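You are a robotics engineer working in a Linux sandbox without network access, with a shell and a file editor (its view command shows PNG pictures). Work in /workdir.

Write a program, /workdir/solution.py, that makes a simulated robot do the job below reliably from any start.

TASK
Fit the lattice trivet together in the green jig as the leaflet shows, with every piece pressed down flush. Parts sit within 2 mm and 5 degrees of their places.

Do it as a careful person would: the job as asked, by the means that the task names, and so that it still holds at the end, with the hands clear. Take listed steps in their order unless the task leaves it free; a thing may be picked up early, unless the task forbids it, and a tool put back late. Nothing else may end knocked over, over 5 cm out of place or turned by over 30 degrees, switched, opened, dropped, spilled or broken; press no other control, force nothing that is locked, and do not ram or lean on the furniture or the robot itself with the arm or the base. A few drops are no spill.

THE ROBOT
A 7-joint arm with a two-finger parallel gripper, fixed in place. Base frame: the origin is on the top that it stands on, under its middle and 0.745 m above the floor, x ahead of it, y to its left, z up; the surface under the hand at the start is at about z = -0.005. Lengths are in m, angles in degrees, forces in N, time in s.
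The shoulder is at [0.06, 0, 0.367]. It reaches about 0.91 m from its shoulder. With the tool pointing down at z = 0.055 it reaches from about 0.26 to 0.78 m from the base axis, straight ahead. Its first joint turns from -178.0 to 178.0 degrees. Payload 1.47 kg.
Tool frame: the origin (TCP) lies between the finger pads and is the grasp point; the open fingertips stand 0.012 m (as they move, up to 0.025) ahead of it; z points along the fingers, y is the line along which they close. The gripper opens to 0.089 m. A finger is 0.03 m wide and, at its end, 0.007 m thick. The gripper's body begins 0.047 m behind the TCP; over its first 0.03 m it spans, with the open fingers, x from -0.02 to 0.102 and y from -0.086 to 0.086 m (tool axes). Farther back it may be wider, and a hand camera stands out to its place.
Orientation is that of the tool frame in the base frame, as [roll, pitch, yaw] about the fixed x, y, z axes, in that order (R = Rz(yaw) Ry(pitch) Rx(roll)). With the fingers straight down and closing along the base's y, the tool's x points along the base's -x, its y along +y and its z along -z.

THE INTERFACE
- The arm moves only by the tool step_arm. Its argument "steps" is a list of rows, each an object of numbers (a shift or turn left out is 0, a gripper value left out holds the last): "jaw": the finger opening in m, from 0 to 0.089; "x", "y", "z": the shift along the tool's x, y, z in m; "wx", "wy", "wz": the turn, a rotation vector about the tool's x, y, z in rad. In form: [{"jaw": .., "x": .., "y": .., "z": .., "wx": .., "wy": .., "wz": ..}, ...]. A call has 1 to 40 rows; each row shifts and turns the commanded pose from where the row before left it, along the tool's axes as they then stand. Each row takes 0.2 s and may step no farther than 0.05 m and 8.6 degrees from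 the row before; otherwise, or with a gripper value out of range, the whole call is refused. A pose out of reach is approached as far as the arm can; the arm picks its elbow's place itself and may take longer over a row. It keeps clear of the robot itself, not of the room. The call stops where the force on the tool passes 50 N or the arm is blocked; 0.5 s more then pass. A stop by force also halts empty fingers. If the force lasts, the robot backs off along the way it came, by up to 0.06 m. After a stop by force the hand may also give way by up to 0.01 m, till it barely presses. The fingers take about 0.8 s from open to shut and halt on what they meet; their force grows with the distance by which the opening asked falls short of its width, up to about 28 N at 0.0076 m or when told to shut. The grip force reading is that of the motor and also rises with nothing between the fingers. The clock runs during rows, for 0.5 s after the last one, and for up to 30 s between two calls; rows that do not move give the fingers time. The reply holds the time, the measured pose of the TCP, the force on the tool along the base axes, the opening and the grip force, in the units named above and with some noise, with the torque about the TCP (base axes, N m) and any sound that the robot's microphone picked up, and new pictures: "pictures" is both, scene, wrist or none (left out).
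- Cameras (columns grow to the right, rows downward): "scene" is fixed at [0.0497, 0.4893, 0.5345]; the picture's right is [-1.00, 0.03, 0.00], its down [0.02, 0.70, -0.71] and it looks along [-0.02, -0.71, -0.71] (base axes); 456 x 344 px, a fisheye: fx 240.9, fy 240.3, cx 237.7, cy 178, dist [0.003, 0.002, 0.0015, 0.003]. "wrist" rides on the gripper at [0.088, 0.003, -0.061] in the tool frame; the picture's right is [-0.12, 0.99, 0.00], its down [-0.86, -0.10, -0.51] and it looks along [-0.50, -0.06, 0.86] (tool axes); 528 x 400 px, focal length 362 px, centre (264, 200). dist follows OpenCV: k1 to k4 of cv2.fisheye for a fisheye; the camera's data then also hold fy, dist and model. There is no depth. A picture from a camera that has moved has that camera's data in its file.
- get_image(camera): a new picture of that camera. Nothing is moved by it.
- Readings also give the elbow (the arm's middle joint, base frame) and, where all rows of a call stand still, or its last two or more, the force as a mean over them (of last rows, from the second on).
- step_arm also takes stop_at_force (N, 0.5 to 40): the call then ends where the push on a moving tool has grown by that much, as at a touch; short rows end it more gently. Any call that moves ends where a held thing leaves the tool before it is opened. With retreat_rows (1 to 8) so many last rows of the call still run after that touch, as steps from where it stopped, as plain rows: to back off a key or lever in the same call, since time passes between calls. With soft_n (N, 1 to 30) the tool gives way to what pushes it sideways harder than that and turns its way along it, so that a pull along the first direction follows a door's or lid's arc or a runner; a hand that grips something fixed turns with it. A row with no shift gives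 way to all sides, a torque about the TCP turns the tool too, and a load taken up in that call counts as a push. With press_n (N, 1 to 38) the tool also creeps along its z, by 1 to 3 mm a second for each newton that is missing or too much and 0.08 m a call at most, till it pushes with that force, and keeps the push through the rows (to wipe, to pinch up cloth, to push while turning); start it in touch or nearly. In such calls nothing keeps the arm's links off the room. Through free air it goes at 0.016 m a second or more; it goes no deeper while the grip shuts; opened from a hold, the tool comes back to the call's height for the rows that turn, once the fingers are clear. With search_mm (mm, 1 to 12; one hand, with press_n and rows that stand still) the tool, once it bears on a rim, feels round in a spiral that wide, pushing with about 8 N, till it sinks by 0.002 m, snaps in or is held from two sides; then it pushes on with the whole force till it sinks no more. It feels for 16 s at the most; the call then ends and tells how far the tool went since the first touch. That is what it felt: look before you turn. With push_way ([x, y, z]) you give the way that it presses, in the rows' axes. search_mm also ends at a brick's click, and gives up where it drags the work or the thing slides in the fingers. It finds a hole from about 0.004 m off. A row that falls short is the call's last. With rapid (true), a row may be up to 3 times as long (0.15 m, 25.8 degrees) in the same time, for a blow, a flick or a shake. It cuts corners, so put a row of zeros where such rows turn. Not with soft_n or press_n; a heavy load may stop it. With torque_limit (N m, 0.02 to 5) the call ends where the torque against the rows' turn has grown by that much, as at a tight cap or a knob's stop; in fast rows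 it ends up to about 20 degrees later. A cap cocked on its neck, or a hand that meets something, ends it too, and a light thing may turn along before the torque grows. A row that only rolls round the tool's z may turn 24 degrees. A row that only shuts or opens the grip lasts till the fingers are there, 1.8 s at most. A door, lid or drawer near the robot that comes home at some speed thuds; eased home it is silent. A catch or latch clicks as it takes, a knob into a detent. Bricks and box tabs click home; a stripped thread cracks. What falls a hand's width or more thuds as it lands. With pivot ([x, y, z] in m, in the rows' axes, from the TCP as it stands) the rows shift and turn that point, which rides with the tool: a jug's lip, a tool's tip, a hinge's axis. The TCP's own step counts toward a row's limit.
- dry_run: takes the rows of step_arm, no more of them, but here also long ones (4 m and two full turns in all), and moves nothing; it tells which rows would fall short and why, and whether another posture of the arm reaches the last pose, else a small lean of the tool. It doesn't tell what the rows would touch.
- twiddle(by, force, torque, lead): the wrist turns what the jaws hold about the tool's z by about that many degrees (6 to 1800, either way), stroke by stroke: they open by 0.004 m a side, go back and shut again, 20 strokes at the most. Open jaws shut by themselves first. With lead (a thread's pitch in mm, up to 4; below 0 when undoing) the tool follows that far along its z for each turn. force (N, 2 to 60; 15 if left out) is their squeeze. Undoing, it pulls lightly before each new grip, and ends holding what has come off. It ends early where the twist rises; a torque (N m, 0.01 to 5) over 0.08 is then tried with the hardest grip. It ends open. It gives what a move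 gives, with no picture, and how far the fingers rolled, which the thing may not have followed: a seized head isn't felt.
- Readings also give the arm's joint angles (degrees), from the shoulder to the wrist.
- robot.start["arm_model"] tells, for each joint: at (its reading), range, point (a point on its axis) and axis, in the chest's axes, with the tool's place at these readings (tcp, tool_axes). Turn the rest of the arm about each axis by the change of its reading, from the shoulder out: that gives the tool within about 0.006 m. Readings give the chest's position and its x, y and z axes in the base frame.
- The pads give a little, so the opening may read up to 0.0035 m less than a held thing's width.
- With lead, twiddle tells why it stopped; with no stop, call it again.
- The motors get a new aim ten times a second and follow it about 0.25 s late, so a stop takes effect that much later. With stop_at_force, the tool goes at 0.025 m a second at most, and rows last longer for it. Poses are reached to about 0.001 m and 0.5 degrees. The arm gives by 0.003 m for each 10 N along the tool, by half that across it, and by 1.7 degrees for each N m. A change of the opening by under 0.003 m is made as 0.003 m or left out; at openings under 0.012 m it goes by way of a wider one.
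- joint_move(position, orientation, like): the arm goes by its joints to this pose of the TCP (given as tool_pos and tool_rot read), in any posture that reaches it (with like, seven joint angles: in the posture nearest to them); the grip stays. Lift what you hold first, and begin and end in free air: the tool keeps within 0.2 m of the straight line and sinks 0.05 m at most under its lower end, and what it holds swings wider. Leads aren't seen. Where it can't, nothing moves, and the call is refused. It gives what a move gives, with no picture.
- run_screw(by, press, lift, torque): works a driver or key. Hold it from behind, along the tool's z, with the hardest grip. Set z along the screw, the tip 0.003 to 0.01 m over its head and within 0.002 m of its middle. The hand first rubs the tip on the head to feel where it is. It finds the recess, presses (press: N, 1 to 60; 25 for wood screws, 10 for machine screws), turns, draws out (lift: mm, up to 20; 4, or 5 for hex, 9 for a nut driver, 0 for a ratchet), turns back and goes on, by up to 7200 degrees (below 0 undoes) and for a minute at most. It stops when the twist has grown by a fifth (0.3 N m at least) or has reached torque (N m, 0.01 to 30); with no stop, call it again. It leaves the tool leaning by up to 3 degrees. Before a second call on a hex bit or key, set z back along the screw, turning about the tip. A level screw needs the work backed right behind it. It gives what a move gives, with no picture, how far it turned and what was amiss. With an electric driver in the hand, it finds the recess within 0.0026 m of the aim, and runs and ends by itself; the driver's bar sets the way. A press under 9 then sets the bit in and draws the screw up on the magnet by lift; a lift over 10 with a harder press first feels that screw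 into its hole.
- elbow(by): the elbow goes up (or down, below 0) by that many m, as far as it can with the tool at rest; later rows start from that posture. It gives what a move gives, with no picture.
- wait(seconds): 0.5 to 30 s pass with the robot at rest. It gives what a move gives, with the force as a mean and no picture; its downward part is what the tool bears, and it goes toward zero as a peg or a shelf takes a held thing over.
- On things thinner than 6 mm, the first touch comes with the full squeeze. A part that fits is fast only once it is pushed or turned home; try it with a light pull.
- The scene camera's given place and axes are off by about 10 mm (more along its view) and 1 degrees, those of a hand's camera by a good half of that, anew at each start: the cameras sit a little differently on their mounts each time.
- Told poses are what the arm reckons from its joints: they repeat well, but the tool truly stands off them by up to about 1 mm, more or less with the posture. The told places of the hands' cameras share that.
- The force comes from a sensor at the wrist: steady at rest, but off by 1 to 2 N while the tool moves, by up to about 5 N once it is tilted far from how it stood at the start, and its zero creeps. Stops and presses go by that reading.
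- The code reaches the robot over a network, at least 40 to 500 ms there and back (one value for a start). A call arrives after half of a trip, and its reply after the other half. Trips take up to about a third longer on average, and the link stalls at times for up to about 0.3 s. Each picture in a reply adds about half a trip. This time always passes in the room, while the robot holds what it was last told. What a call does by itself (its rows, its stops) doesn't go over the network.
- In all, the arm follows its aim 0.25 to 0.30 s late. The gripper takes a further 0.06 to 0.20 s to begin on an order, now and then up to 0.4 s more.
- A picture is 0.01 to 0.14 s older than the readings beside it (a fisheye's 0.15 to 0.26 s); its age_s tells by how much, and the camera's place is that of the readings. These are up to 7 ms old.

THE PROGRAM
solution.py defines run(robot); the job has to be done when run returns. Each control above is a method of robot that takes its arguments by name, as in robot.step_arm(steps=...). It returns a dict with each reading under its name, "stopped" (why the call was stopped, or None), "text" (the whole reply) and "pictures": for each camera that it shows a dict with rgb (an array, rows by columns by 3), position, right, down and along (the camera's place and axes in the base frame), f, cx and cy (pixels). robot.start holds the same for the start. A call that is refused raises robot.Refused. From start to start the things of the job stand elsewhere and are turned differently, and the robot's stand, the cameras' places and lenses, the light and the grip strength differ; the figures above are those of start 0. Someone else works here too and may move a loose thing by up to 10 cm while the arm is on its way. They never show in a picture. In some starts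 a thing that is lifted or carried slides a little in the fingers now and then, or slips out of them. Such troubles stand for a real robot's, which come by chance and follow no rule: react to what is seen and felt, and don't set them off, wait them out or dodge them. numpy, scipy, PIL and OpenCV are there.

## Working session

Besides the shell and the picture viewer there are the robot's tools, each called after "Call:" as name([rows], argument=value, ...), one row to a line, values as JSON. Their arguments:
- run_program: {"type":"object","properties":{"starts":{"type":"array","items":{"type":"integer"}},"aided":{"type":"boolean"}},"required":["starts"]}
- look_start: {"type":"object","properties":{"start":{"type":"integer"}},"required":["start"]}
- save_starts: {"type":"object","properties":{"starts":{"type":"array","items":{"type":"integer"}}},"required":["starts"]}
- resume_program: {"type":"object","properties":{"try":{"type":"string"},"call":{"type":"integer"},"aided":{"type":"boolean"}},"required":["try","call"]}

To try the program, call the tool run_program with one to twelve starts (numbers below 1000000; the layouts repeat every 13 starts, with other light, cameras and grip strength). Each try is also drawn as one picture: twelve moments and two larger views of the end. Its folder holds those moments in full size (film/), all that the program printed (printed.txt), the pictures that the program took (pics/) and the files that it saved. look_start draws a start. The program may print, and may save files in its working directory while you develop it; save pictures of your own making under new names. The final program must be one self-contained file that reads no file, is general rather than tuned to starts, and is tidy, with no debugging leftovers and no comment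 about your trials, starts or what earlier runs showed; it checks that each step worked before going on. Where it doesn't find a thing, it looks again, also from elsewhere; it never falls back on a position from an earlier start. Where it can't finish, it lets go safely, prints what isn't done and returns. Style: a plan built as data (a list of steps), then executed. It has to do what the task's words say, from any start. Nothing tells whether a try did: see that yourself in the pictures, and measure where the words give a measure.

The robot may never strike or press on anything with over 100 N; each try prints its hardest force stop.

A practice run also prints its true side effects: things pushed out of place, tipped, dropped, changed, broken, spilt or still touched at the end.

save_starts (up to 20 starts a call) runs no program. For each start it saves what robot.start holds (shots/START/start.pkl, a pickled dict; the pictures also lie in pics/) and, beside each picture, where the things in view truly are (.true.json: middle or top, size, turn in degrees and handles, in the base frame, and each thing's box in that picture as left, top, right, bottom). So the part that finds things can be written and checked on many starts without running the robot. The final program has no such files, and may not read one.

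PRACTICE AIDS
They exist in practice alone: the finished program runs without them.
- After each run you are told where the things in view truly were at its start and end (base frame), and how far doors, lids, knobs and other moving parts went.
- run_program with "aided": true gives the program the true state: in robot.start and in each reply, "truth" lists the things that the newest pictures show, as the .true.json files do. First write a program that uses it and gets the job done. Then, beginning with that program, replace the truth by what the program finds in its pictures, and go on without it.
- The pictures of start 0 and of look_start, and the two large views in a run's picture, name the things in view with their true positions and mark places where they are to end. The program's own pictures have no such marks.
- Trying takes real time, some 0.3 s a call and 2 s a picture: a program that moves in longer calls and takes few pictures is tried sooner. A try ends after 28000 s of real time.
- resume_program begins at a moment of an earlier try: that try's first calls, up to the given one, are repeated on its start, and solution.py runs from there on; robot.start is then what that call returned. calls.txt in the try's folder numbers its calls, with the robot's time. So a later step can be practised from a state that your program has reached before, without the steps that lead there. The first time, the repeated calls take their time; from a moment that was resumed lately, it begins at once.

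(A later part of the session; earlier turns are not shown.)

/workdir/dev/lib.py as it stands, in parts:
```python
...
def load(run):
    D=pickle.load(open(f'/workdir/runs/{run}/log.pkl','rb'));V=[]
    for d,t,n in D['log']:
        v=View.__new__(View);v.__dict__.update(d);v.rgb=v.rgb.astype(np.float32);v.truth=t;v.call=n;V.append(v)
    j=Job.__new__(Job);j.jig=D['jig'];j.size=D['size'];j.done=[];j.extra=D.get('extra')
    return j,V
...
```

View /tmp/ends079.png

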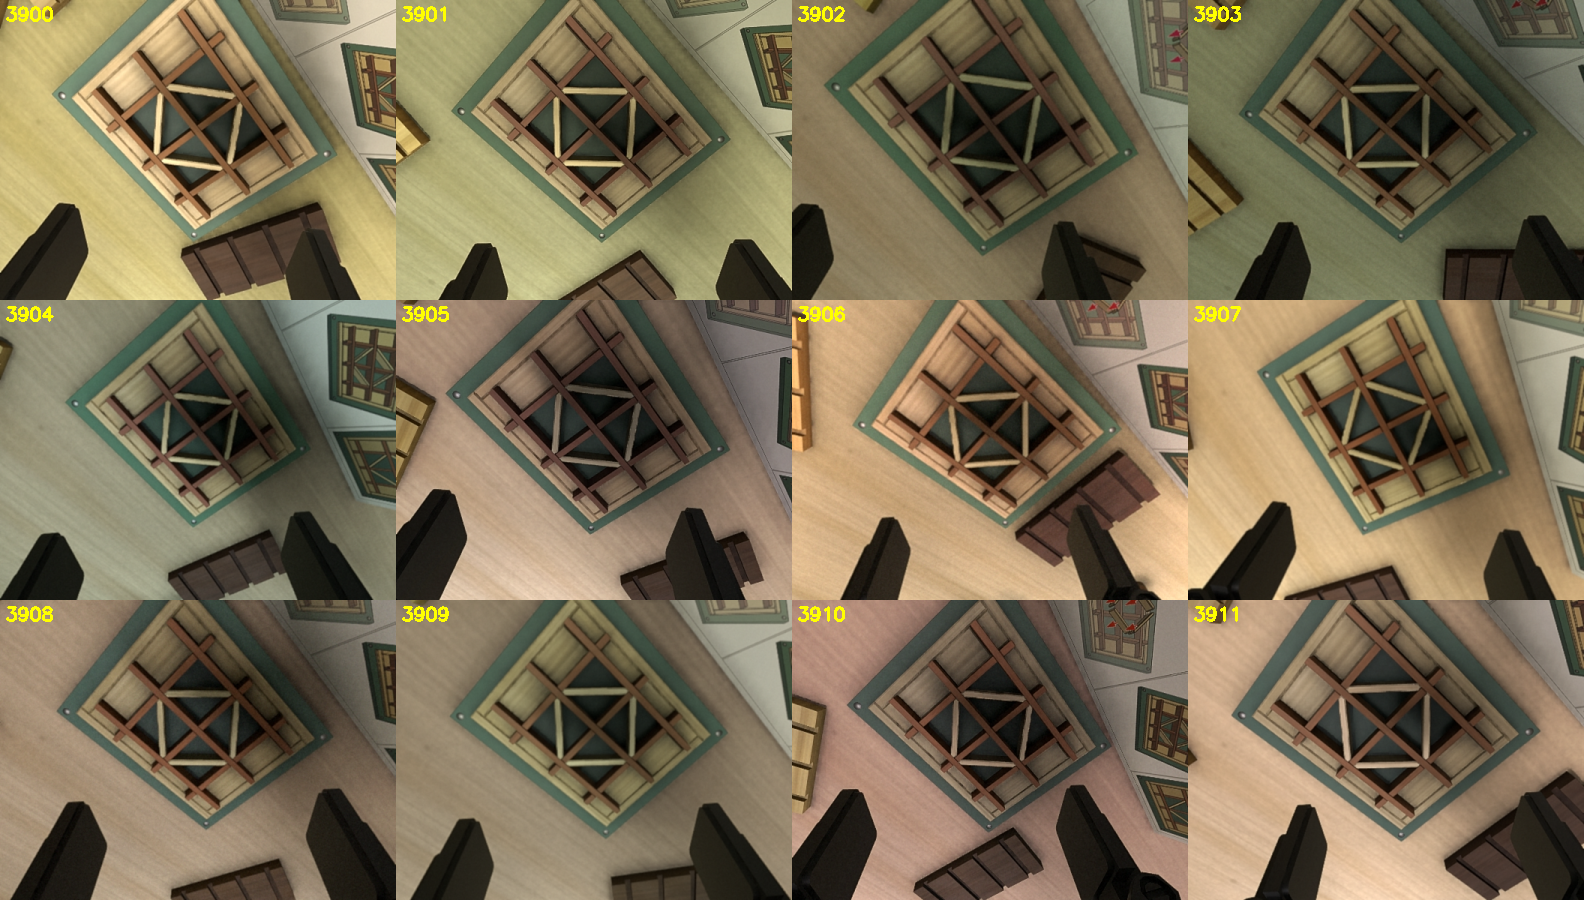

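View /tmp/firsts079.png

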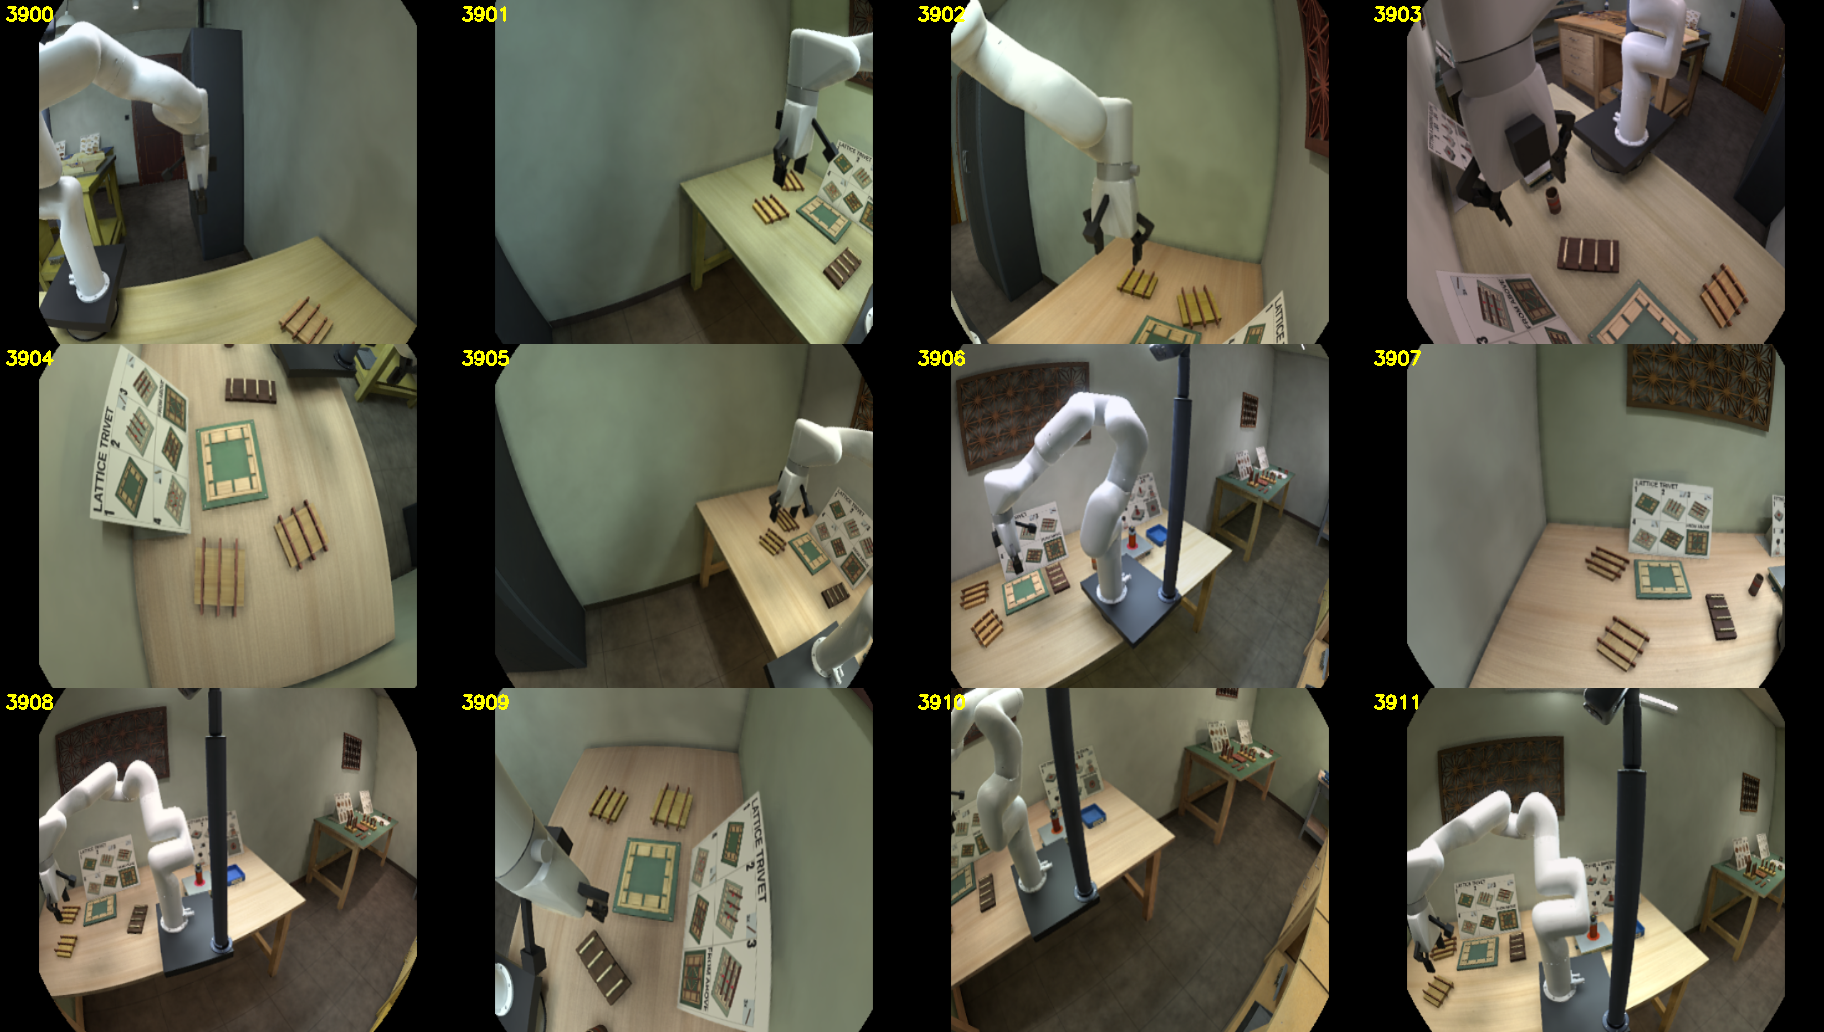

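```bash
cd /workdir && cat runs/079_start3900/pics/007_wrist.json | head -c 600; python3 - <<'E'
import glob,cv2,json,numpy as np
L={3900:(.437,-.553,.118,-175),3901:(.354,-.611,.116,179),3902:(.233,-.612,.126,172),3903:(.334,-.598,.127,-178),3904:(.576,.354,.122,-96),3905:(.426,-.55,.126,-177),3906:(.234,-.571,.118,172),3907:(.7,-.143,.118,-144),3908:(.455,-.529,.122,-173),3909:(.35,-.591,.123,180),3910:(.386,-.545,.12,176),3911:(.469,-.549,.123,-173)}
T=[]
for s,(x,y,z,a) in L.items():
    a=np.radians(a);r=np.array([np.cos(a),np.sin(a),0]);back=np.array([-np.sin(a),np.cos(a),0]);t=np.radians(28)
    up=np.cos(t)*np.array([0,0,1])+np.sin(t)*back
    u,v=np.meshgrid(np.linspace(-.2,.2,450),np.linspace(.15,-.15,338))
    P=np.array([x,y,z])+u[...,None]*r+v[...,None]*up
    best=(-1,)
    for f in glob.glob(f'runs/079_start{s}/pics/*wrist.json'):
        c=json.load(open(f));d=P-c['position'];Z=d@c['along']
        px=np.dstack([c['cx']+c['f']*(d@c['right'])/Z,c['cy']+c['f']*(d@c['down'])/Z])
        ok=(Z>0)&(px>0).all(2)&(px<[2*c['cx'],2*c['cy']]).all(2)
        e=np.array(c['position'])-[x,y,z];sc=ok.mean()**2*(e@np.cross(r,up))/np.linalg.norm(e)**2
        if sc>best[0]:best=(sc,f,px)
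    im=cv2.remap(cv2.imread(best[1][:-4]+'png'),np.float32(best[2]),None,cv2.INTER_CUBIC);cv2.putText(im,str(s),(5,20),0,.6,(0,255,255),2);T.append(im)
cv2.imwrite('/tmp/leaf079.png',np.vstack([np.hstack(T[i:i+4]) for i in (0,4,8)]))
E
```

```text
{"position": [0.5414, 0.0831, 0.5142], "right": [0.3039, -0.9527, -0.0119], "down": [-0.9498, -0.302, -0.0818], "along": [0.0744, 0.0362, -0.9966], "f": 333.4, "cx": 264.0, "cy": 200.0, "age_s": 0.027}
```

View /tmp/leaf079.png

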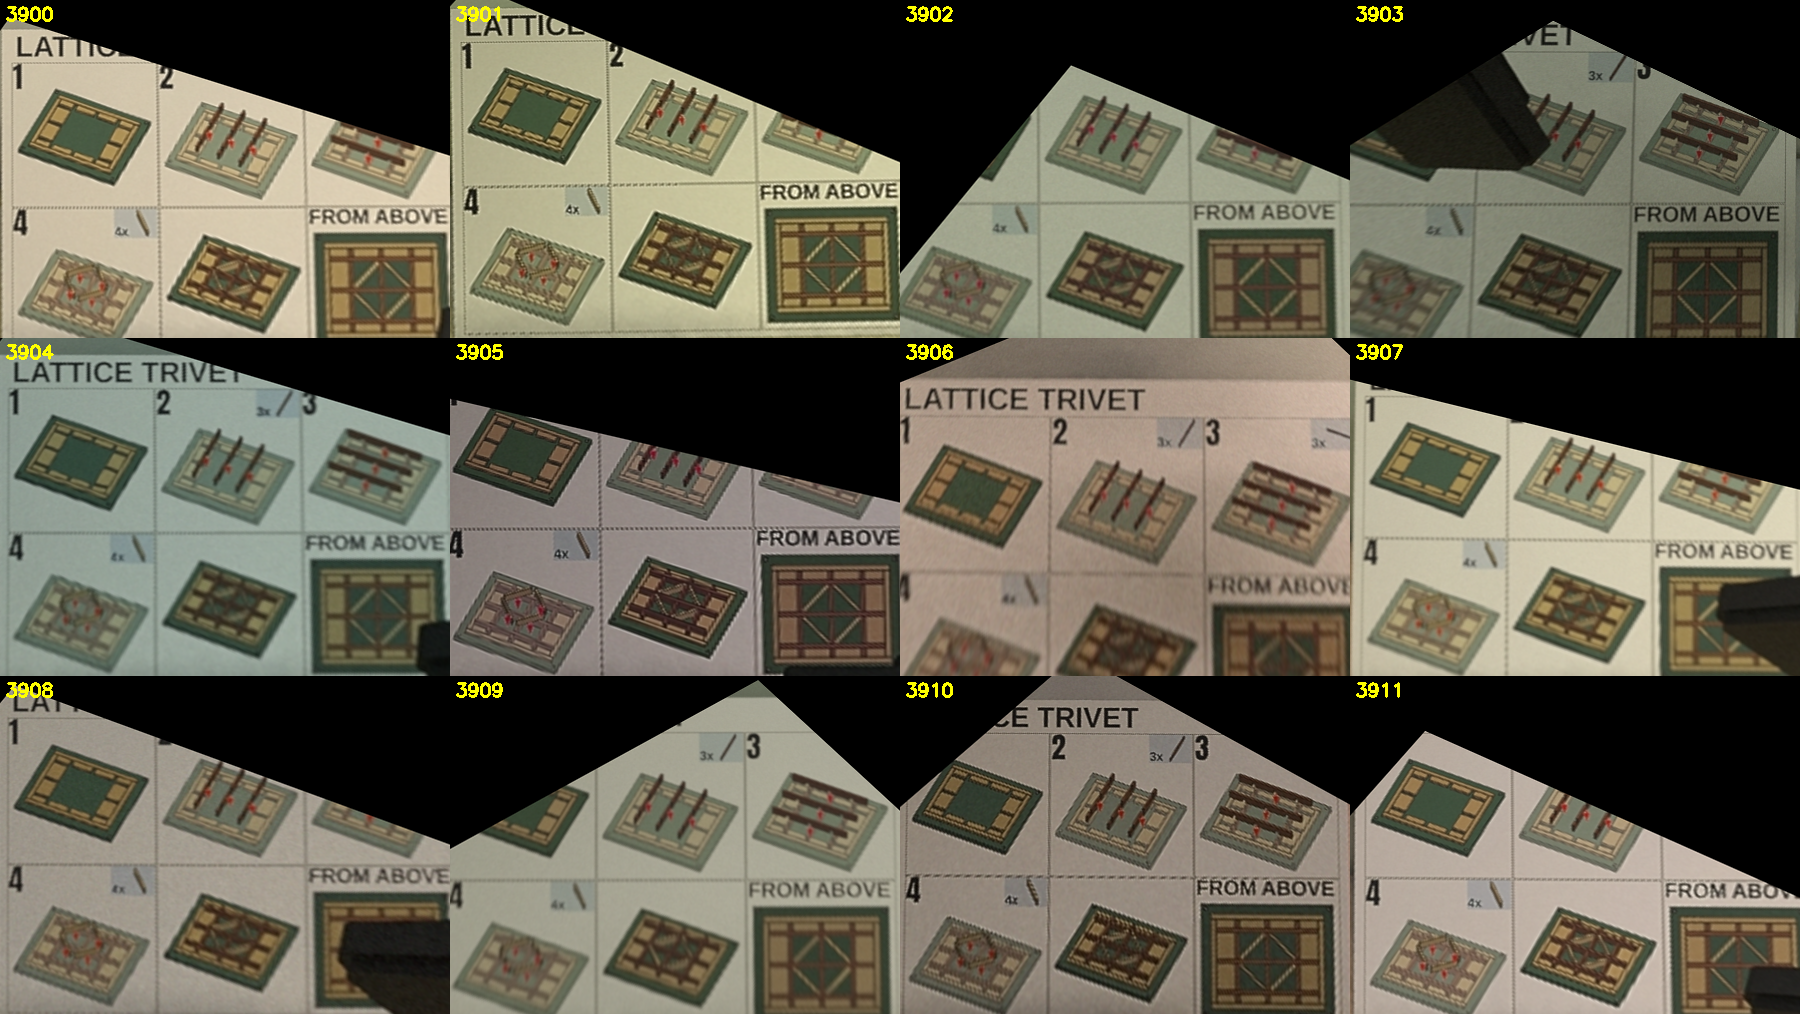

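Call:
run_program(starts=[3912,5212,5200,5201,5202,5203,5204,5205,5206,5207,5208,5210])

```text
start 3912: the program ran to its end; ended at 873 s after 678 calls; force stops 0; side effects: none; picture: runs/080_start3912/film.png
truly, at the start (base frame, m): short trivet strip middle [0.745, 0.003, 0.013], turned 162.0 degrees; long trivet strip middle [0.743, -0.214, 0.013], turned 17.0 degrees; short trivet strip middle [0.731, -0.039, 0.013], turned 162.0 degrees; long trivet strip middle [0.756, -0.257, 0.013], turned 17.0 degrees; short trivet strip middle [0.717, -0.082, 0.013], turned 162.0 degrees; long trivet strip middle [0.769, -0.3, 0.013], turned 17.0 degrees; pale diagonal middle [0.285, -0.094, 0.013], turned -9.0 degrees; pale diagonal middle [0.277, -0.138, 0.013], turned -9.0 degrees; pale diagonal middle [0.27, -0.182, 0.013], turned -9.0 degrees; pale diagonal middle [0.263, -0.226, 0.013], turned -9.0 degrees; diagonal holder middle [0.274, -0.16, 0.002], turned 171.0 degrees; short strip holder middle [0.731, -0.039, 0.002], turned 162.0 degrees
truly, at the end (base frame, m): short trivet strip middle [0.556, -0.239, 0.015], turned 95.0 degrees; long trivet strip middle [0.505, -0.244, 0.015], turned 6.0 degrees; short trivet strip middle [0.505, -0.244, 0.015], turned 95.0 degrees; long trivet strip middle [0.51, -0.295, 0.015], turned 6.0 degrees; short trivet strip middle [0.453, -0.249, 0.015], turned 95.0 degrees; long trivet strip middle [0.5, -0.193, 0.015], turned 5.0 degrees; pale diagonal middle [0.533, -0.267, 0.015], turned 51.0 degrees; pale diagonal middle [0.528, -0.216, 0.015], turned -40.0 degrees; pale diagonal middle [0.481, -0.272, 0.015], turned -39.0 degrees; pale diagonal middle [0.477, -0.221, 0.015], turned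 50.0 degrees; leaflet middle [0.45, -0.454, 0.124], turned -173.0 degrees; diagonal holder middle [0.274, -0.161, 0.002], turned 171.0 degrees; long strip holder middle [0.756, -0.257, 0.002], turned -163.0 degrees; short strip holder middle [0.731, -0.039, 0.002], turned 162.0 degrees
diagonal 3: the arm stopped: stopped in row 7: the held thing left the tool; the commanded pose is now the measured one
The trivet is fitted together and pressed flush.

start 5212: the program ran to its end; ended at 914 s after 647 calls; force stops 0; side effects: none; picture: runs/080_start5212/film.png
truly, at the start (base frame, m): short trivet strip middle [0.745, 0.003, 0.013], turned 162.0 degrees; long trivet strip middle [0.743, -0.214, 0.013], turned 17.0 degrees; short trivet strip middle [0.731, -0.039, 0.013], turned 162.0 degrees; long trivet strip middle [0.756, -0.257, 0.013], turned 17.0 degrees; short trivet strip middle [0.717, -0.082, 0.013], turned 162.0 degrees; long trivet strip middle [0.769, -0.3, 0.013], turned 17.0 degrees; pale diagonal middle [0.285, -0.094, 0.013], turned -9.0 degrees; pale diagonal middle [0.277, -0.138, 0.013], turned -9.0 degrees; pale diagonal middle [0.27, -0.182, 0.013], turned -9.0 degrees; diagonal holder middle [0.274, -0.16, 0.002], turned 171.0 degrees; short strip holder middle [0.731, -0.039, 0.002], turned 162.0 degrees
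truly, at the end (base frame, m): short trivet strip middle [0.556, -0.239, 0.015], turned 96.0 degrees; long trivet strip middle [0.504, -0.244, 0.015], turned 5.0 degrees; short trivet strip middle [0.505, -0.244, 0.015], turned 95.0 degrees; long trivet strip middle [0.509, -0.295, 0.015], turned 5.0 degrees; short trivet strip middle [0.453, -0.249, 0.015], turned 95.0 degrees; long trivet strip middle [0.499, -0.193, 0.015], turned 5.0 degrees; pale diagonal middle [0.533, -0.267, 0.015], turned 50.0 degrees; pale diagonal middle [0.528, -0.216, 0.015], turned -40.0 degrees; pale diagonal middle [0.482, -0.272, 0.015], turned -39.0 degrees; pale diagonal middle [0.477, -0.221, 0.015], turned 50.0 degrees; leaflet middle [0.45, -0.454, 0.124], turned -173.0 degrees; diagonal holder middle [0.274, -0.16, 0.002], turned 171.0 degrees; long strip holder middle [0.756, -0.257, 0.002], turned -163.0 degrees; short strip holder middle [0.731, -0.039, 0.002], turned 162.0 degrees
The trivet is fitted together and pressed flush.

start 5200: the program ran to its end; ended at 868 s after 659 calls; force stops 0; side effects: none; picture: runs/080_start5200/film.png
truly, at the start (base frame, m): short trivet strip middle [0.699, -0.149, 0.014], turned -158.0 degrees; long trivet strip middle [0.712, -0.344, 0.014], turned 11.0 degrees; short trivet strip middle [0.716, -0.191, 0.014], turned -158.0 degrees; long trivet strip middle [0.72, -0.389, 0.014], turned 11.0 degrees; short trivet strip middle [0.71, -0.243, 0.014], turned -157.0 degrees; long trivet strip middle [0.729, -0.434, 0.014], turned 11.0 degrees; pale diagonal middle [0.311, -0.247, 0.014], turned -9.0 degrees; pale diagonal middle [0.303, -0.292, 0.014], turned -9.0 degrees; pale diagonal middle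 [0.296, -0.337, 0.014], turned -11.0 degrees; pale diagonal middle [0.289, -0.382, 0.014], turned 172.0 degrees; diagonal holder middle [0.3, -0.315, 0.003], turned 171.0 degrees; short strip holder middle [0.716, -0.191, 0.003], turned -158.0 degrees; leaflet middle [0.437, -0.553, 0.118], turned -175.0 degrees
truly, at the end (base frame, m): short trivet strip middle [0.435, -0.351, 0.017], turned 94.0 degrees; long trivet strip middle [0.488, -0.348, 0.017], turned 4.0 degrees; short trivet strip middle [0.488, -0.348, 0.017], turned 94.0 degrees; long trivet strip middle [0.491, -0.401, 0.017], turned 4.0 degrees; short trivet strip middle [0.541, -0.344, 0.017], turned 94.0 degrees; long trivet strip middle [0.484, -0.295, 0.017], turned 4.0 degrees; pale diagonal middle [0.516, -0.373, 0.017], turned 48.0 degrees; pale diagonal middle [0.513, -0.32, 0.017], turned -41.0 degrees; pale diagonal middle [0.463, -0.376, 0.017], turned -41.0 degrees; pale diagonal middle [0.46, -0.323, 0.017], turned -131.0 degrees; leaflet middle [0.437, -0.553, 0.118], turned -175.0 degrees; diagonal holder middle [0.299, -0.316, 0.003], turned 171.0 degrees; long strip holder middle [0.718, -0.358, 0.003], turned -179.0 degrees; short strip holder middle [0.716, -0.191, 0.003], turned -158.0 degrees
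The trivet is fitted together and pressed flush.

start 5201: the program ran to its end; ended at 875 s after 700 calls; force stops 0; side effects: none; picture: runs/080_start5201/film.png
truly, at the start (base frame, m): short trivet strip middle [0.649, -0.16, 0.012], turned 166.0 degrees; long trivet strip middle [0.742, -0.436, 0.012], turned -33.0 degrees; short trivet strip middle [0.638, -0.204, 0.012], turned 166.0 degrees; short trivet strip middle [0.627, -0.249, 0.012], turned 166.0 degrees; long trivet strip middle [0.692, -0.513, 0.012], turned -33.0 degrees; pale diagonal middle [0.263, -0.15, 0.012], turned -10.0 degrees; pale diagonal middle [0.255, -0.195, 0.012], turned -10.0 degrees; pale diagonal middle [0.247, -0.24, 0.012], turned -10.0 degrees; pale diagonal middle [0.24, -0.286, 0.012], turned -10.0 degrees; short strip holder middle [0.638, -0.204, 0.0], turned 166.0 degrees; diagonal holder middle [0.251, -0.218, 0.0], turned 170.0 degrees
truly, at the end (base frame, m): short trivet strip middle [0.388, -0.397, 0.014], turned 87.0 degrees; long trivet strip middle [0.441, -0.4, 0.014], turned -3.0 degrees; short trivet strip middle [0.441, -0.4, 0.014], turned 87.0 degrees; long trivet strip middle [0.438, -0.453, 0.014], turned -3.0 degrees; short trivet strip middle [0.494, -0.403, 0.014], turned 87.0 degrees; long trivet strip middle [0.444, -0.347, 0.014], turned -3.0 degrees; pale diagonal middle [0.466, -0.429, 0.014], turned 42.0 degrees; pale diagonal middle [0.469, -0.376, 0.014], turned -48.0 degrees; pale diagonal middle [0.413, -0.426, 0.014], turned -48.0 degrees; pale diagonal middle [0.416, -0.372, 0.014], turned 42.0 degrees; leaflet middle [0.354, -0.611, 0.116], turned 179.0 degrees; diagonal holder middle [0.251,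 -0.218, 0.0], turned 170.0 degrees; short strip holder middle [0.638, -0.204, 0.0], turned 166.0 degrees; long strip holder middle [0.726, -0.449, 0.0], turned 147.0 degrees
The trivet is fitted together and pressed flush.

start 5202: the program ran to its end; ended at 1090 s after 814 calls; force stops 0; side effects: none; picture: runs/080_start5202/film.png
truly, at the start (base frame, m): short trivet strip middle [0.691, -0.203, 0.014], turned 180.0 degrees; long trivet strip middle [0.622, -0.462, 0.014], turned 21.0 degrees; short trivet strip middle [0.691, -0.249, 0.014], turned 180.0 degrees; long trivet strip middle [0.638, -0.504, 0.014], turned 21.0 degrees; short trivet strip middle [0.69, -0.294, 0.014], turned 180.0 degrees; long trivet strip middle [0.654, -0.547, 0.014], turned 21.0 degrees; pale diagonal middle [0.163, -0.265, 0.014], turned 21.0 degrees; pale diagonal middle [0.179, -0.308, 0.014], turned 21.0 degrees; pale diagonal middle [0.195, -0.351, 0.014], turned 21.0 degrees; pale diagonal middle [0.211, -0.394, 0.014], turned 21.0 degrees; short strip holder middle [0.691, -0.249, 0.002], turned 180.0 degrees
truly, at the end (base frame, m): short trivet strip middle [0.374, -0.414, 0.016], turned 84.0 degrees; long trivet strip middle [0.427, -0.419, 0.016], turned -6.0 degrees; short trivet strip middle [0.427, -0.419, 0.016], turned 84.0 degrees; long trivet strip middle [0.421, -0.472, 0.016], turned -6.0 degrees; short trivet strip middle [0.48, -0.425, 0.016], turned 84.0 degrees; long trivet strip middle [0.433, -0.367, 0.016], turned 174.0 degrees; pale diagonal middle [0.45, -0.449, 0.016], turned 39.0 degrees; pale diagonal middle [0.456, -0.396, 0.016], turned -52.0 degrees; pale diagonal middle [0.398, -0.443, 0.016],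 turned -51.0 degrees; pale diagonal middle [0.404, -0.391, 0.016], turned 38.0 degrees; leaflet middle [0.233, -0.612, 0.126], turned 172.0 degrees; diagonal holder middle [0.187, -0.33, 0.002], turned -159.0 degrees; long strip holder middle [0.633, -0.474, 0.002], turned -174.0 degrees; short strip holder middle [0.691, -0.249, 0.002], turned 180.0 degrees
long strip 3: the arm stopped: stopped in row 8: the held thing left the tool; the commanded pose is now the measured one
The trivet is fitted together and pressed flush.

start 5203: the program ran to its end; ended at 1109 s after 695 calls; force stops 0; side effects: none; picture: runs/080_start5203/film.png
truly, at the start (base frame, m): short trivet strip middle [0.6, -0.118, 0.018], turned 164.0 degrees; long trivet strip middle [0.678, -0.414, 0.018], turned 6.0 degrees; short trivet strip middle [0.588, -0.16, 0.018], turned 164.0 degrees; long trivet strip middle [0.683, -0.458, 0.018], turned 6.0 degrees; short trivet strip middle [0.576, -0.203, 0.018], turned 164.0 degrees; long trivet strip middle [0.688, -0.502, 0.018], turned 6.0 degrees; pale diagonal middle [0.254, -0.306, 0.018], turned -47.0 degrees; pale diagonal middle [0.222, -0.336, 0.018], turned -47.0 degrees; short strip holder middle [0.588, -0.16, 0.008], turned 164.0 degrees
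truly, at the end (base frame, m): short trivet strip middle [0.458, -0.393, 0.02], turned 89.0 degrees; long trivet strip middle [0.458, -0.393, 0.02], turned -1.0 degrees; short trivet strip middle [0.408, -0.392, 0.02], turned 89.0 degrees; long trivet strip middle [0.457, -0.443, 0.02], turned -1.0 degrees; short trivet strip middle [0.509, -0.394, 0.02], turned 89.0 degrees; long trivet strip middle [0.459, -0.342, 0.02], turned -1.0 degrees; pale diagonal middle [0.483, -0.419, 0.02], turned 44.0 degrees; pale diagonal middle [0.485, -0.368, 0.02], turned -46.0 degrees; pale diagonal middle [0.432, -0.418, 0.02], turned -46.0 degrees; pale diagonal middle [0.434, -0.367, 0.02], turned 43.0 degrees; leaflet middle [0.334, -0.598, 0.127], turned -178.0 degrees; long strip holder middle [0.683, -0.427, 0.008], turned 176.0 degrees; diagonal holder middle [0.205, -0.352, 0.008], turned 133.0 degrees; short strip holder middle [0.588, -0.161, 0.008], turned 164.0 degrees
The trivet is fitted together and pressed flush.

start 5204: the program ran to its end; ended at 965 s after 720 calls; force stops 0; side effects: none; picture: runs/080_start5204/film.png
truly, at the start (base frame, m): short trivet strip middle [0.163, 0.613, 0.017], turned -76.0 degrees; long trivet strip middle [0.406, 0.678, 0.017], turned 77.0 degrees; short trivet strip middle [0.205, 0.623, 0.017], turned -76.0 degrees; long trivet strip middle [0.448, 0.668, 0.017], turned 77.0 degrees; short trivet strip middle [0.247, 0.633, 0.017], turned -76.0 degrees; long trivet strip middle [0.491, 0.658, 0.017], turned 77.0 degrees; pale diagonal middle [0.188, 0.207, 0.017], turned 76.0 degrees; pale diagonal middle [0.23, 0.197, 0.017], turned 76.0 degrees; pale diagonal middle [0.272, 0.187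, 0.017], turned 76.0 degrees; pale diagonal middle [0.315, 0.177, 0.017], turned 76.0 degrees; diagonal holder middle [0.251, 0.192, 0.007], turned -104.0 degrees; short strip holder middle [0.205, 0.623, 0.007], turned -76.0 degrees; leaflet middle [0.576, 0.354, 0.122], turned -96.0 degrees
truly, at the end (base frame, m): short trivet strip middle [0.366, 0.355, 0.019], turned 177.0 degrees; long trivet strip middle [0.368, 0.405, 0.019], turned 87.0 degrees; short trivet strip middle [0.368, 0.405, 0.019], turned 177.0 degrees; long trivet strip middle [0.418, 0.402, 0.019], turned 87.0 degrees; short trivet strip middle [0.37, 0.455, 0.019], turned 177.0 degrees; long trivet strip middle [0.318, 0.407, 0.019], turned 87.0 degrees; pale diagonal middle [0.394, 0.428, 0.019], turned 132.0 degrees; pale diagonal middle [0.344, 0.431, 0.019], turned 42.0 degrees; pale diagonal middle [0.392, 0.378, 0.019], turned 43.0 degrees; pale diagonal middle [0.342, 0.381, 0.019], turned 132.0 degrees; leaflet middle [0.576, 0.354, 0.122], turned -96.0 degrees; diagonal holder middle [0.251, 0.192, 0.007], turned -104.0 degrees; short strip holder middle [0.205, 0.623, 0.007], turned -76.0 degrees; long strip holder middle [0.448, 0.668, 0.007], turned -103.0 degrees
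The trivet is fitted together and pressed flush.

start 5205: the program ran to its end; ended at 850 s after 636 calls; force stops 0; side effects: none; picture: runs/080_start5205/film.png
truly, at the start (base frame, m): short trivet strip middle [0.602, -0.087, 0.014], turned -157.0 degrees; long trivet strip middle [0.729, -0.269, 0.014], turned 3.0 degrees; short trivet strip middle [0.608, -0.132, 0.014], turned -157.0 degrees; long trivet strip middle [0.732, -0.311, 0.014], turned 3.0 degrees; short trivet strip middle [0.635, -0.165, 0.014], turned -157.0 degrees; long trivet strip middle [0.734, -0.354, 0.014], turned 3.0 degrees; pale diagonal middle [0.247, -0.259, 0.014], turned -4.0 degrees; pale diagonal middle [0.244, -0.302, 0.014], turned -4.0 degrees; pale diagonal middle [0.241, -0.344, 0.014], turned -4.0 degrees; pale diagonal middle [0.238, -0.387, 0.014], turned -4.0 degrees; diagonal holder middle [0.243, -0.323, 0.003], turned 176.0 degrees; leaflet middle [0.426, -0.55, 0.126], turned -177.0 degrees; worn sleeve middle [0.076, -0.309, 0.033], turned 175.0 degrees
truly, at the end (base frame, m): short trivet strip middle [0.45, -0.335, 0.015], turned 96.0 degrees; long trivet strip middle [0.499, -0.33, 0.015], turned 6.0 degrees; short trivet strip middle [0.499, -0.33, 0.015], turned 96.0 degrees; long trivet strip middle [0.504, -0.379, 0.015], turned 6.0 degrees; short trivet strip middle [0.548, -0.324, 0.015], turned 96.0 degrees; long trivet strip middle [0.494, -0.281, 0.015], turned 6.0 degrees; pale diagonal middle [0.526, -0.352, 0.015], turned 51.0 degrees; pale diagonal middle [0.521, -0.302, 0.015], turned -39.0 degrees; pale diagonal middle [0.477, -0.357, 0.015], turned -38.0 degrees; pale diagonal middle [0.472, -0.308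, 0.015], turned 51.0 degrees; leaflet middle [0.426, -0.55, 0.126], turned -177.0 degrees; diagonal holder middle [0.243, -0.321, 0.003], turned 175.0 degrees; short strip holder middle [0.618, -0.126, 0.003], turned -157.0 degrees; long strip holder middle [0.732, -0.311, 0.003], turned -177.0 degrees; worn sleeve middle [0.076, -0.309, 0.033], turned 175.0 degrees
The trivet is fitted together and pressed flush.

start 5206: the program ran to its end; ended at 941 s after 692 calls; force stops 0; side effects: none; picture: runs/080_start5206/film.png
truly, at the start (base frame, m): short trivet strip middle [0.594, -0.237, 0.012], turned -161.0 degrees; long trivet strip middle [0.656, -0.481, 0.012], turned -9.0 degrees; short trivet strip middle [0.609, -0.282, 0.012], turned -161.0 degrees; long trivet strip middle [0.648, -0.528, 0.012], turned -9.0 degrees; short trivet strip middle [0.625, -0.327, 0.012], turned -161.0 degrees; long trivet strip middle [0.64, -0.575, 0.012], turned -9.0 degrees; pale diagonal middle [0.188, -0.278, 0.012], turned 171.0 degrees; pale diagonal middle [0.182, -0.325, 0.012], turned -8.0 degrees; pale diagonal middle [0.176, -0.372, 0.012], turned -8.0 degrees; pale diagonal middle [0.169, -0.419, 0.012], turned -8.0 degrees
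truly, at the end (base frame, m): short trivet strip middle [0.312, -0.377, 0.014], turned 84.0 degrees; long trivet strip middle [0.367, -0.382, 0.014], turned -6.0 degrees; short trivet strip middle [0.367, -0.383, 0.014], turned 84.0 degrees; long trivet strip middle [0.361, -0.437, 0.014], turned -6.0 degrees; short trivet strip middle [0.421, -0.389, 0.014], turned 84.0 degrees; long trivet strip middle [0.373, -0.328, 0.014], turned -6.0 degrees; pale diagonal middle [0.391, -0.413, 0.014], turned -141.0 degrees; pale diagonal middle [0.398, -0.358, 0.014], turned -51.0 degrees; pale diagonal middle [0.337, -0.407, 0.014], turned -51.0 degrees; pale diagonal middle [0.343, -0.353, 0.014], turned 38.0 degrees; diagonal holder middle [0.179, -0.348, 0.0], turned 172.0 degrees; leaflet middle [0.234, -0.571, 0.118], turned 172.0 degrees; short strip holder middle [0.609, -0.282, 0.0], turned -161.0 degrees; long strip holder middle [0.653, -0.498, 0.0], turned 163.0 degrees; worn sleeve middle [-0.031, -0.275, 0.027], turned 141.0 degrees
The trivet is fitted together and pressed flush.

start 5207: the program ran to its end; ended at 905 s after 634 calls; force stops 0; side effects: none; picture: runs/080_start5207/film.png
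truly, at the start (base frame, m): short trivet strip middle [0.572, 0.397, 0.011], turned -171.0 degrees; long trivet strip middle [0.816, 0.203, 0.011], turned 14.0 degrees; short trivet strip middle [0.578, 0.355, 0.011], turned -171.0 degrees; long trivet strip middle [0.826, 0.163, 0.011], turned 14.0 degrees; short trivet strip middle [0.584, 0.314, 0.011], turned -171.0 degrees; long trivet strip middle [0.837, 0.122, 0.011], turned 14.0 degrees; pale diagonal middle [0.318, 0.121, 0.011], turned 36.0 degrees; pale diagonal middle [0.342, 0.087, 0.011], turned 36.0 degrees; pale diagonal middle [0.367, 0.053, 0.011], turned 36.0 degrees; pale diagonal middle [0.391, 0.019, 0.011], turned 36.0 degrees; leaflet middle [0.7, -0.143, 0.118], turned -144.0 degrees; diagonal holder middle [0.355, 0.07, 0.001], turned -144.0 degrees
truly, at the end (base frame, m): short trivet strip middle [0.656, 0.099, 0.013], turned 130.0 degrees; long trivet strip middle [0.618, 0.068, 0.013], turned 40.0 degrees; short trivet strip middle [0.618, 0.068, 0.013], turned 130.0 degrees; long trivet strip middle [0.649, 0.031, 0.013], turned 40.0 degrees; short trivet strip middle [0.581, 0.037, 0.013], turned 130.0 degrees; long trivet strip middle [0.587, 0.106, 0.013], turned 40.0 degrees; pale diagonal middle [0.653, 0.065, 0.013], turned 85.0 degrees; pale diagonal middle [0.622, 0.103, 0.013], turned -5.0 degrees; pale diagonal middle [0.615, 0.034, 0.013], turned -5.0 degrees; pale diagonal middle [0.584, 0.071, 0.013], turned 85.0 degrees; leaflet middle [0.7, -0.143, 0.118], turned -144.0 degrees; diagonal holder middle [0.355, 0.07, 0.001], turned -144.0 degrees; long strip holder middle [0.826, 0.162, 0.001], turned -166.0 degrees; short strip holder middle [0.578, 0.355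, 0.001], turned -171.0 degrees
The trivet is fitted together and pressed flush.

start 5208: the program ran to its end; ended at 997 s after 769 calls; force stops 0; side effects: none; picture: runs/080_start5208/film.png
truly, at the start (base frame, m): short trivet strip middle [0.731, -0.035, 0.014], turned 171.0 degrees; long trivet strip middle [0.776, -0.272, 0.014], turned -11.0 degrees; short trivet strip middle [0.715, -0.078, 0.014], turned 171.0 degrees; long trivet strip middle [0.767, -0.315, 0.014], turned -11.0 degrees; short trivet strip middle [0.709, -0.121, 0.014], turned 171.0 degrees; long trivet strip middle [0.758, -0.358, 0.014], turned -11.0 degrees; pale diagonal middle [0.277, -0.113, 0.014], turned -14.0 degrees; pale diagonal middle [0.266, -0.156, 0.014], turned -14.0 degrees; pale diagonal middle [0.256, -0.199, 0.014], turned -14.0 degrees; pale diagonal middle [0.245, -0.242, 0.014], turned -14.0 degrees; diagonal holder middle [0.261, -0.177, 0.004], turned 166.0 degrees; short strip holder middle [0.715, -0.078, 0.004], turned 171.0 degrees
truly, at the end (base frame, m): short trivet strip middle [0.57, -0.303, 0.016], turned 97.0 degrees; long trivet strip middle [0.519, -0.308, 0.016], turned 7.0 degrees; short trivet strip middle [0.468, -0.314, 0.016], turned 97.0 degrees; long trivet strip middle [0.525, -0.359, 0.016], turned 7.0 degrees; short trivet strip middle [0.519, -0.309, 0.016], turned 97.0 degrees; long trivet strip middle [0.513, -0.258, 0.016], turned 7.0 degrees; pale diagonal middle [0.547, -0.331, 0.016], turned 51.0 degrees; pale diagonal middle [0.542, -0.28, 0.016], turned -38.0 degrees; pale diagonal middle [0.496, -0.337, 0.016], turned -38.0 degrees; pale diagonal middle [0.49, -0.286, 0.016], turned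 52.0 degrees; leaflet middle [0.455, -0.529, 0.122], turned -173.0 degrees; long strip holder middle [0.767, -0.315, 0.004], turned 169.0 degrees; short strip holder middle [0.716, -0.077, 0.004], turned 172.0 degrees; diagonal holder middle [0.261, -0.177, 0.004], turned 166.0 degrees
diagonal 4: the piece is out of reach
diagonal 4: the piece is out of reach
The trivet is fitted together and pressed flush.

start 5210: the program ran to its end; ended at 991 s after 661 calls; force stops 0; side effects: none; picture: runs/080_start5210/film.png
truly, at the start (base frame, m): short trivet strip middle [0.612, -0.088, 0.016], turned -150.0 degrees; long trivet strip middle [0.764, -0.341, 0.016], turned -6.0 degrees; short trivet strip middle [0.635, -0.129, 0.016], turned -150.0 degrees; long trivet strip middle [0.759, -0.387, 0.016], turned -6.0 degrees; short trivet strip middle [0.658, -0.169, 0.016], turned -150.0 degrees; long trivet strip middle [0.755, -0.433, 0.016], turned -6.0 degrees; pale diagonal middle [0.317, -0.115, 0.016], turned -4.0 degrees; pale diagonal middle [0.314, -0.161, 0.016], turned -3.0 degrees; pale diagonal middle [0.31, -0.207, 0.016], turned -4.0 degrees; pale diagonal middle [0.307, -0.253, 0.016], turned -4.0 degrees; short strip holder middle [0.635, -0.129, 0.005], turned -150.0 degrees; diagonal holder middle [0.312, -0.184, 0.005], turned 176.0 degrees
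truly, at the end (base frame, m): short trivet strip middle [0.44, -0.349, 0.018], turned 92.0 degrees; long trivet strip middle [0.494, -0.347, 0.018], turned 2.0 degrees; short trivet strip middle [0.494, -0.347, 0.018], turned 92.0 degrees; long trivet strip middle [0.495, -0.4, 0.018], turned 2.0 degrees; short trivet strip middle [0.547, -0.345, 0.018], turned 92.0 degrees; long trivet strip middle [0.492, -0.294, 0.018], turned 2.0 degrees; pale diagonal middle [0.522, -0.373, 0.018], turned 47.0 degrees; pale diagonal middle [0.52, -0.319, 0.018], turned -43.0 degrees; pale diagonal middle [0.468, -0.375, 0.018], turned -43.0 degrees; pale diagonal middle [0.466, -0.321, 0.018], turned 47.0 degrees; leaflet middle [0.386, -0.545, 0.12], turned 176.0 degrees; diagonal holder middle [0.312, -0.185, 0.005], turned 176.0 degrees; short strip holder middle [0.635, -0.129, 0.005], turned -150.0 degrees; long strip holder middle [0.761, -0.357, 0.005], turned 169.0 degrees
The trivet is fitted together and pressed flush.
```

```bash
cd /workdir && R=runs/080_start5208; grep -n "" $R/calls.txt | sed -n 585,730p | cut -c1-170 | grep -v "step_arm" ; ls $R/pics/*.png | tail -32 | xargs -n1 basename | tr '\n' ' '; ls dev
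```

```text
585:585 757.4 s get_image
587:587 761.7 s joint_move
589:589 762.6 s get_image
591:591 768.7 s joint_move
593:593 769.5 s get_image
595:595 774.0 s joint_move
597:597 774.8 s get_image
602:602 783.0 s joint_move
605:605 784.6 s get_image
607:607 790.1 s joint_move
609:609 790.9 s get_image
611:611 795.9 s joint_move
613:613 796.8 s get_image
615:615 802.2 s joint_move
617:617 803.1 s get_image
619:619 807.3 s joint_move
621:621 808.2 s get_image
626:626 816.8 s joint_move
628:628 817.6 s get_image
630:630 823.1 s joint_move
633:633 824.8 s get_image
635:635 829.5 s joint_move
638:638 831.2 s get_image
640:640 836.8 s joint_move
642:642 837.6 s get_image
644:644 841.7 s joint_move
646:646 842.5 s get_image
648:648 846.7 s joint_move
651:651 848.3 s get_image
653:653 853.1 s joint_move
655:655 853.9 s get_image
657:657 858.3 s joint_move
659:659 860.0 s get_image
661:661 864.1 s joint_move
664:664 865.8 s get_image
666:666 870.5 s joint_move
668:668 871.4 s get_image
670:670 875.7 s joint_move
673:673 878.2 s get_image
675:675 882.3 s joint_move
678:678 884.0 s get_image
680:680 888.8 s joint_move
682:682 889.6 s get_image
684:684 893.3 s joint_move
686:686 894.2 s get_image
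688:688 898.2 s joint_move
691:691 899.9 s get_image
693:693 904.8 s joint_move
696:696 907.3 s get_image
698:698 912.0 s joint_move
700:700 912.9 s get_image
702:702 917.2 s joint_move
705:705 918.9 s get_image
707:707 922.5 s joint_move
710:710 924.2 s get_image
712:712 928.9 s joint_move
715:715 930.6 s get_image
717:717 935.1 s joint_move
719:719 936.8 s get_image
723:723 942.9 s get_image
730:730 954.2 s get_image
651_wrist.png 659_wrist.png 663_wrist.png 667_wrist.png 671_wrist.png 675_wrist.png 683_wrist.png 688_wrist.png 693_wrist.png 697_wrist.png 701_wrist.png 706_wrist.png 711_wrist.png 715_wrist.png 720_wrist.png 724_wrist.png 729_wrist.png 734_wrist.png 738_wrist.png 742_wrist.png 748_wrist.png 753_wrist.png 757_wrist.png 762_wrist.png 767_wrist.png 772_wrist.png 776_wrist.png 780_wrist.png 788_wrist.png 812_wrist.png 823_wrist.png 828_wrist.png base.py
coarse.py
ed.py
f1.py
fs.py
geo.py
harness.py
lay.py
lib.py
mk.sh
mkd.sh
mkx.sh
mont.py
o.sh
old
p1_geometry.py
p2_vision.py
p3_arm.py
p4_job.py
r1.py
show.py
st.py
st2.py
strayeval.py
strayset.py
t1.py
t10.py
t2.py
t3.py
t4.py
t5.py
t6.py
t7.py
t8.py
t9.py
tv.py
x1.py
x10.py
x11.py
x12.py
x13.py
x14.py
x15.py
x16.py
x17.py
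x18.py
x19.py
x2.py
x20.py
x21.py
x22.py
x23.py
x24.py
x3.py
x4.py
x5.py
x6.py
x7.py
x8.py
x9.py
```

```bash
cd /workdir && python3 - <<'E'
import glob,cv2,numpy as np
p=sorted(glob.glob('runs/080_start5208/pics/*wrist*.png'))[-30:]
T=[]
for f in p:
    a=cv2.resize(cv2.imread(f),(316,240),interpolation=cv2.INTER_AREA);cv2.putText(a,f.split('/')[-1][:3],(5,20),0,0.6,(0,255,255),2);T.append(a)
cv2.imwrite('/tmp/s5208.png',np.vstack([np.hstack(T[i:i+6]) for i in range(0,30,6)]))
E
```

```text
(no output)
```

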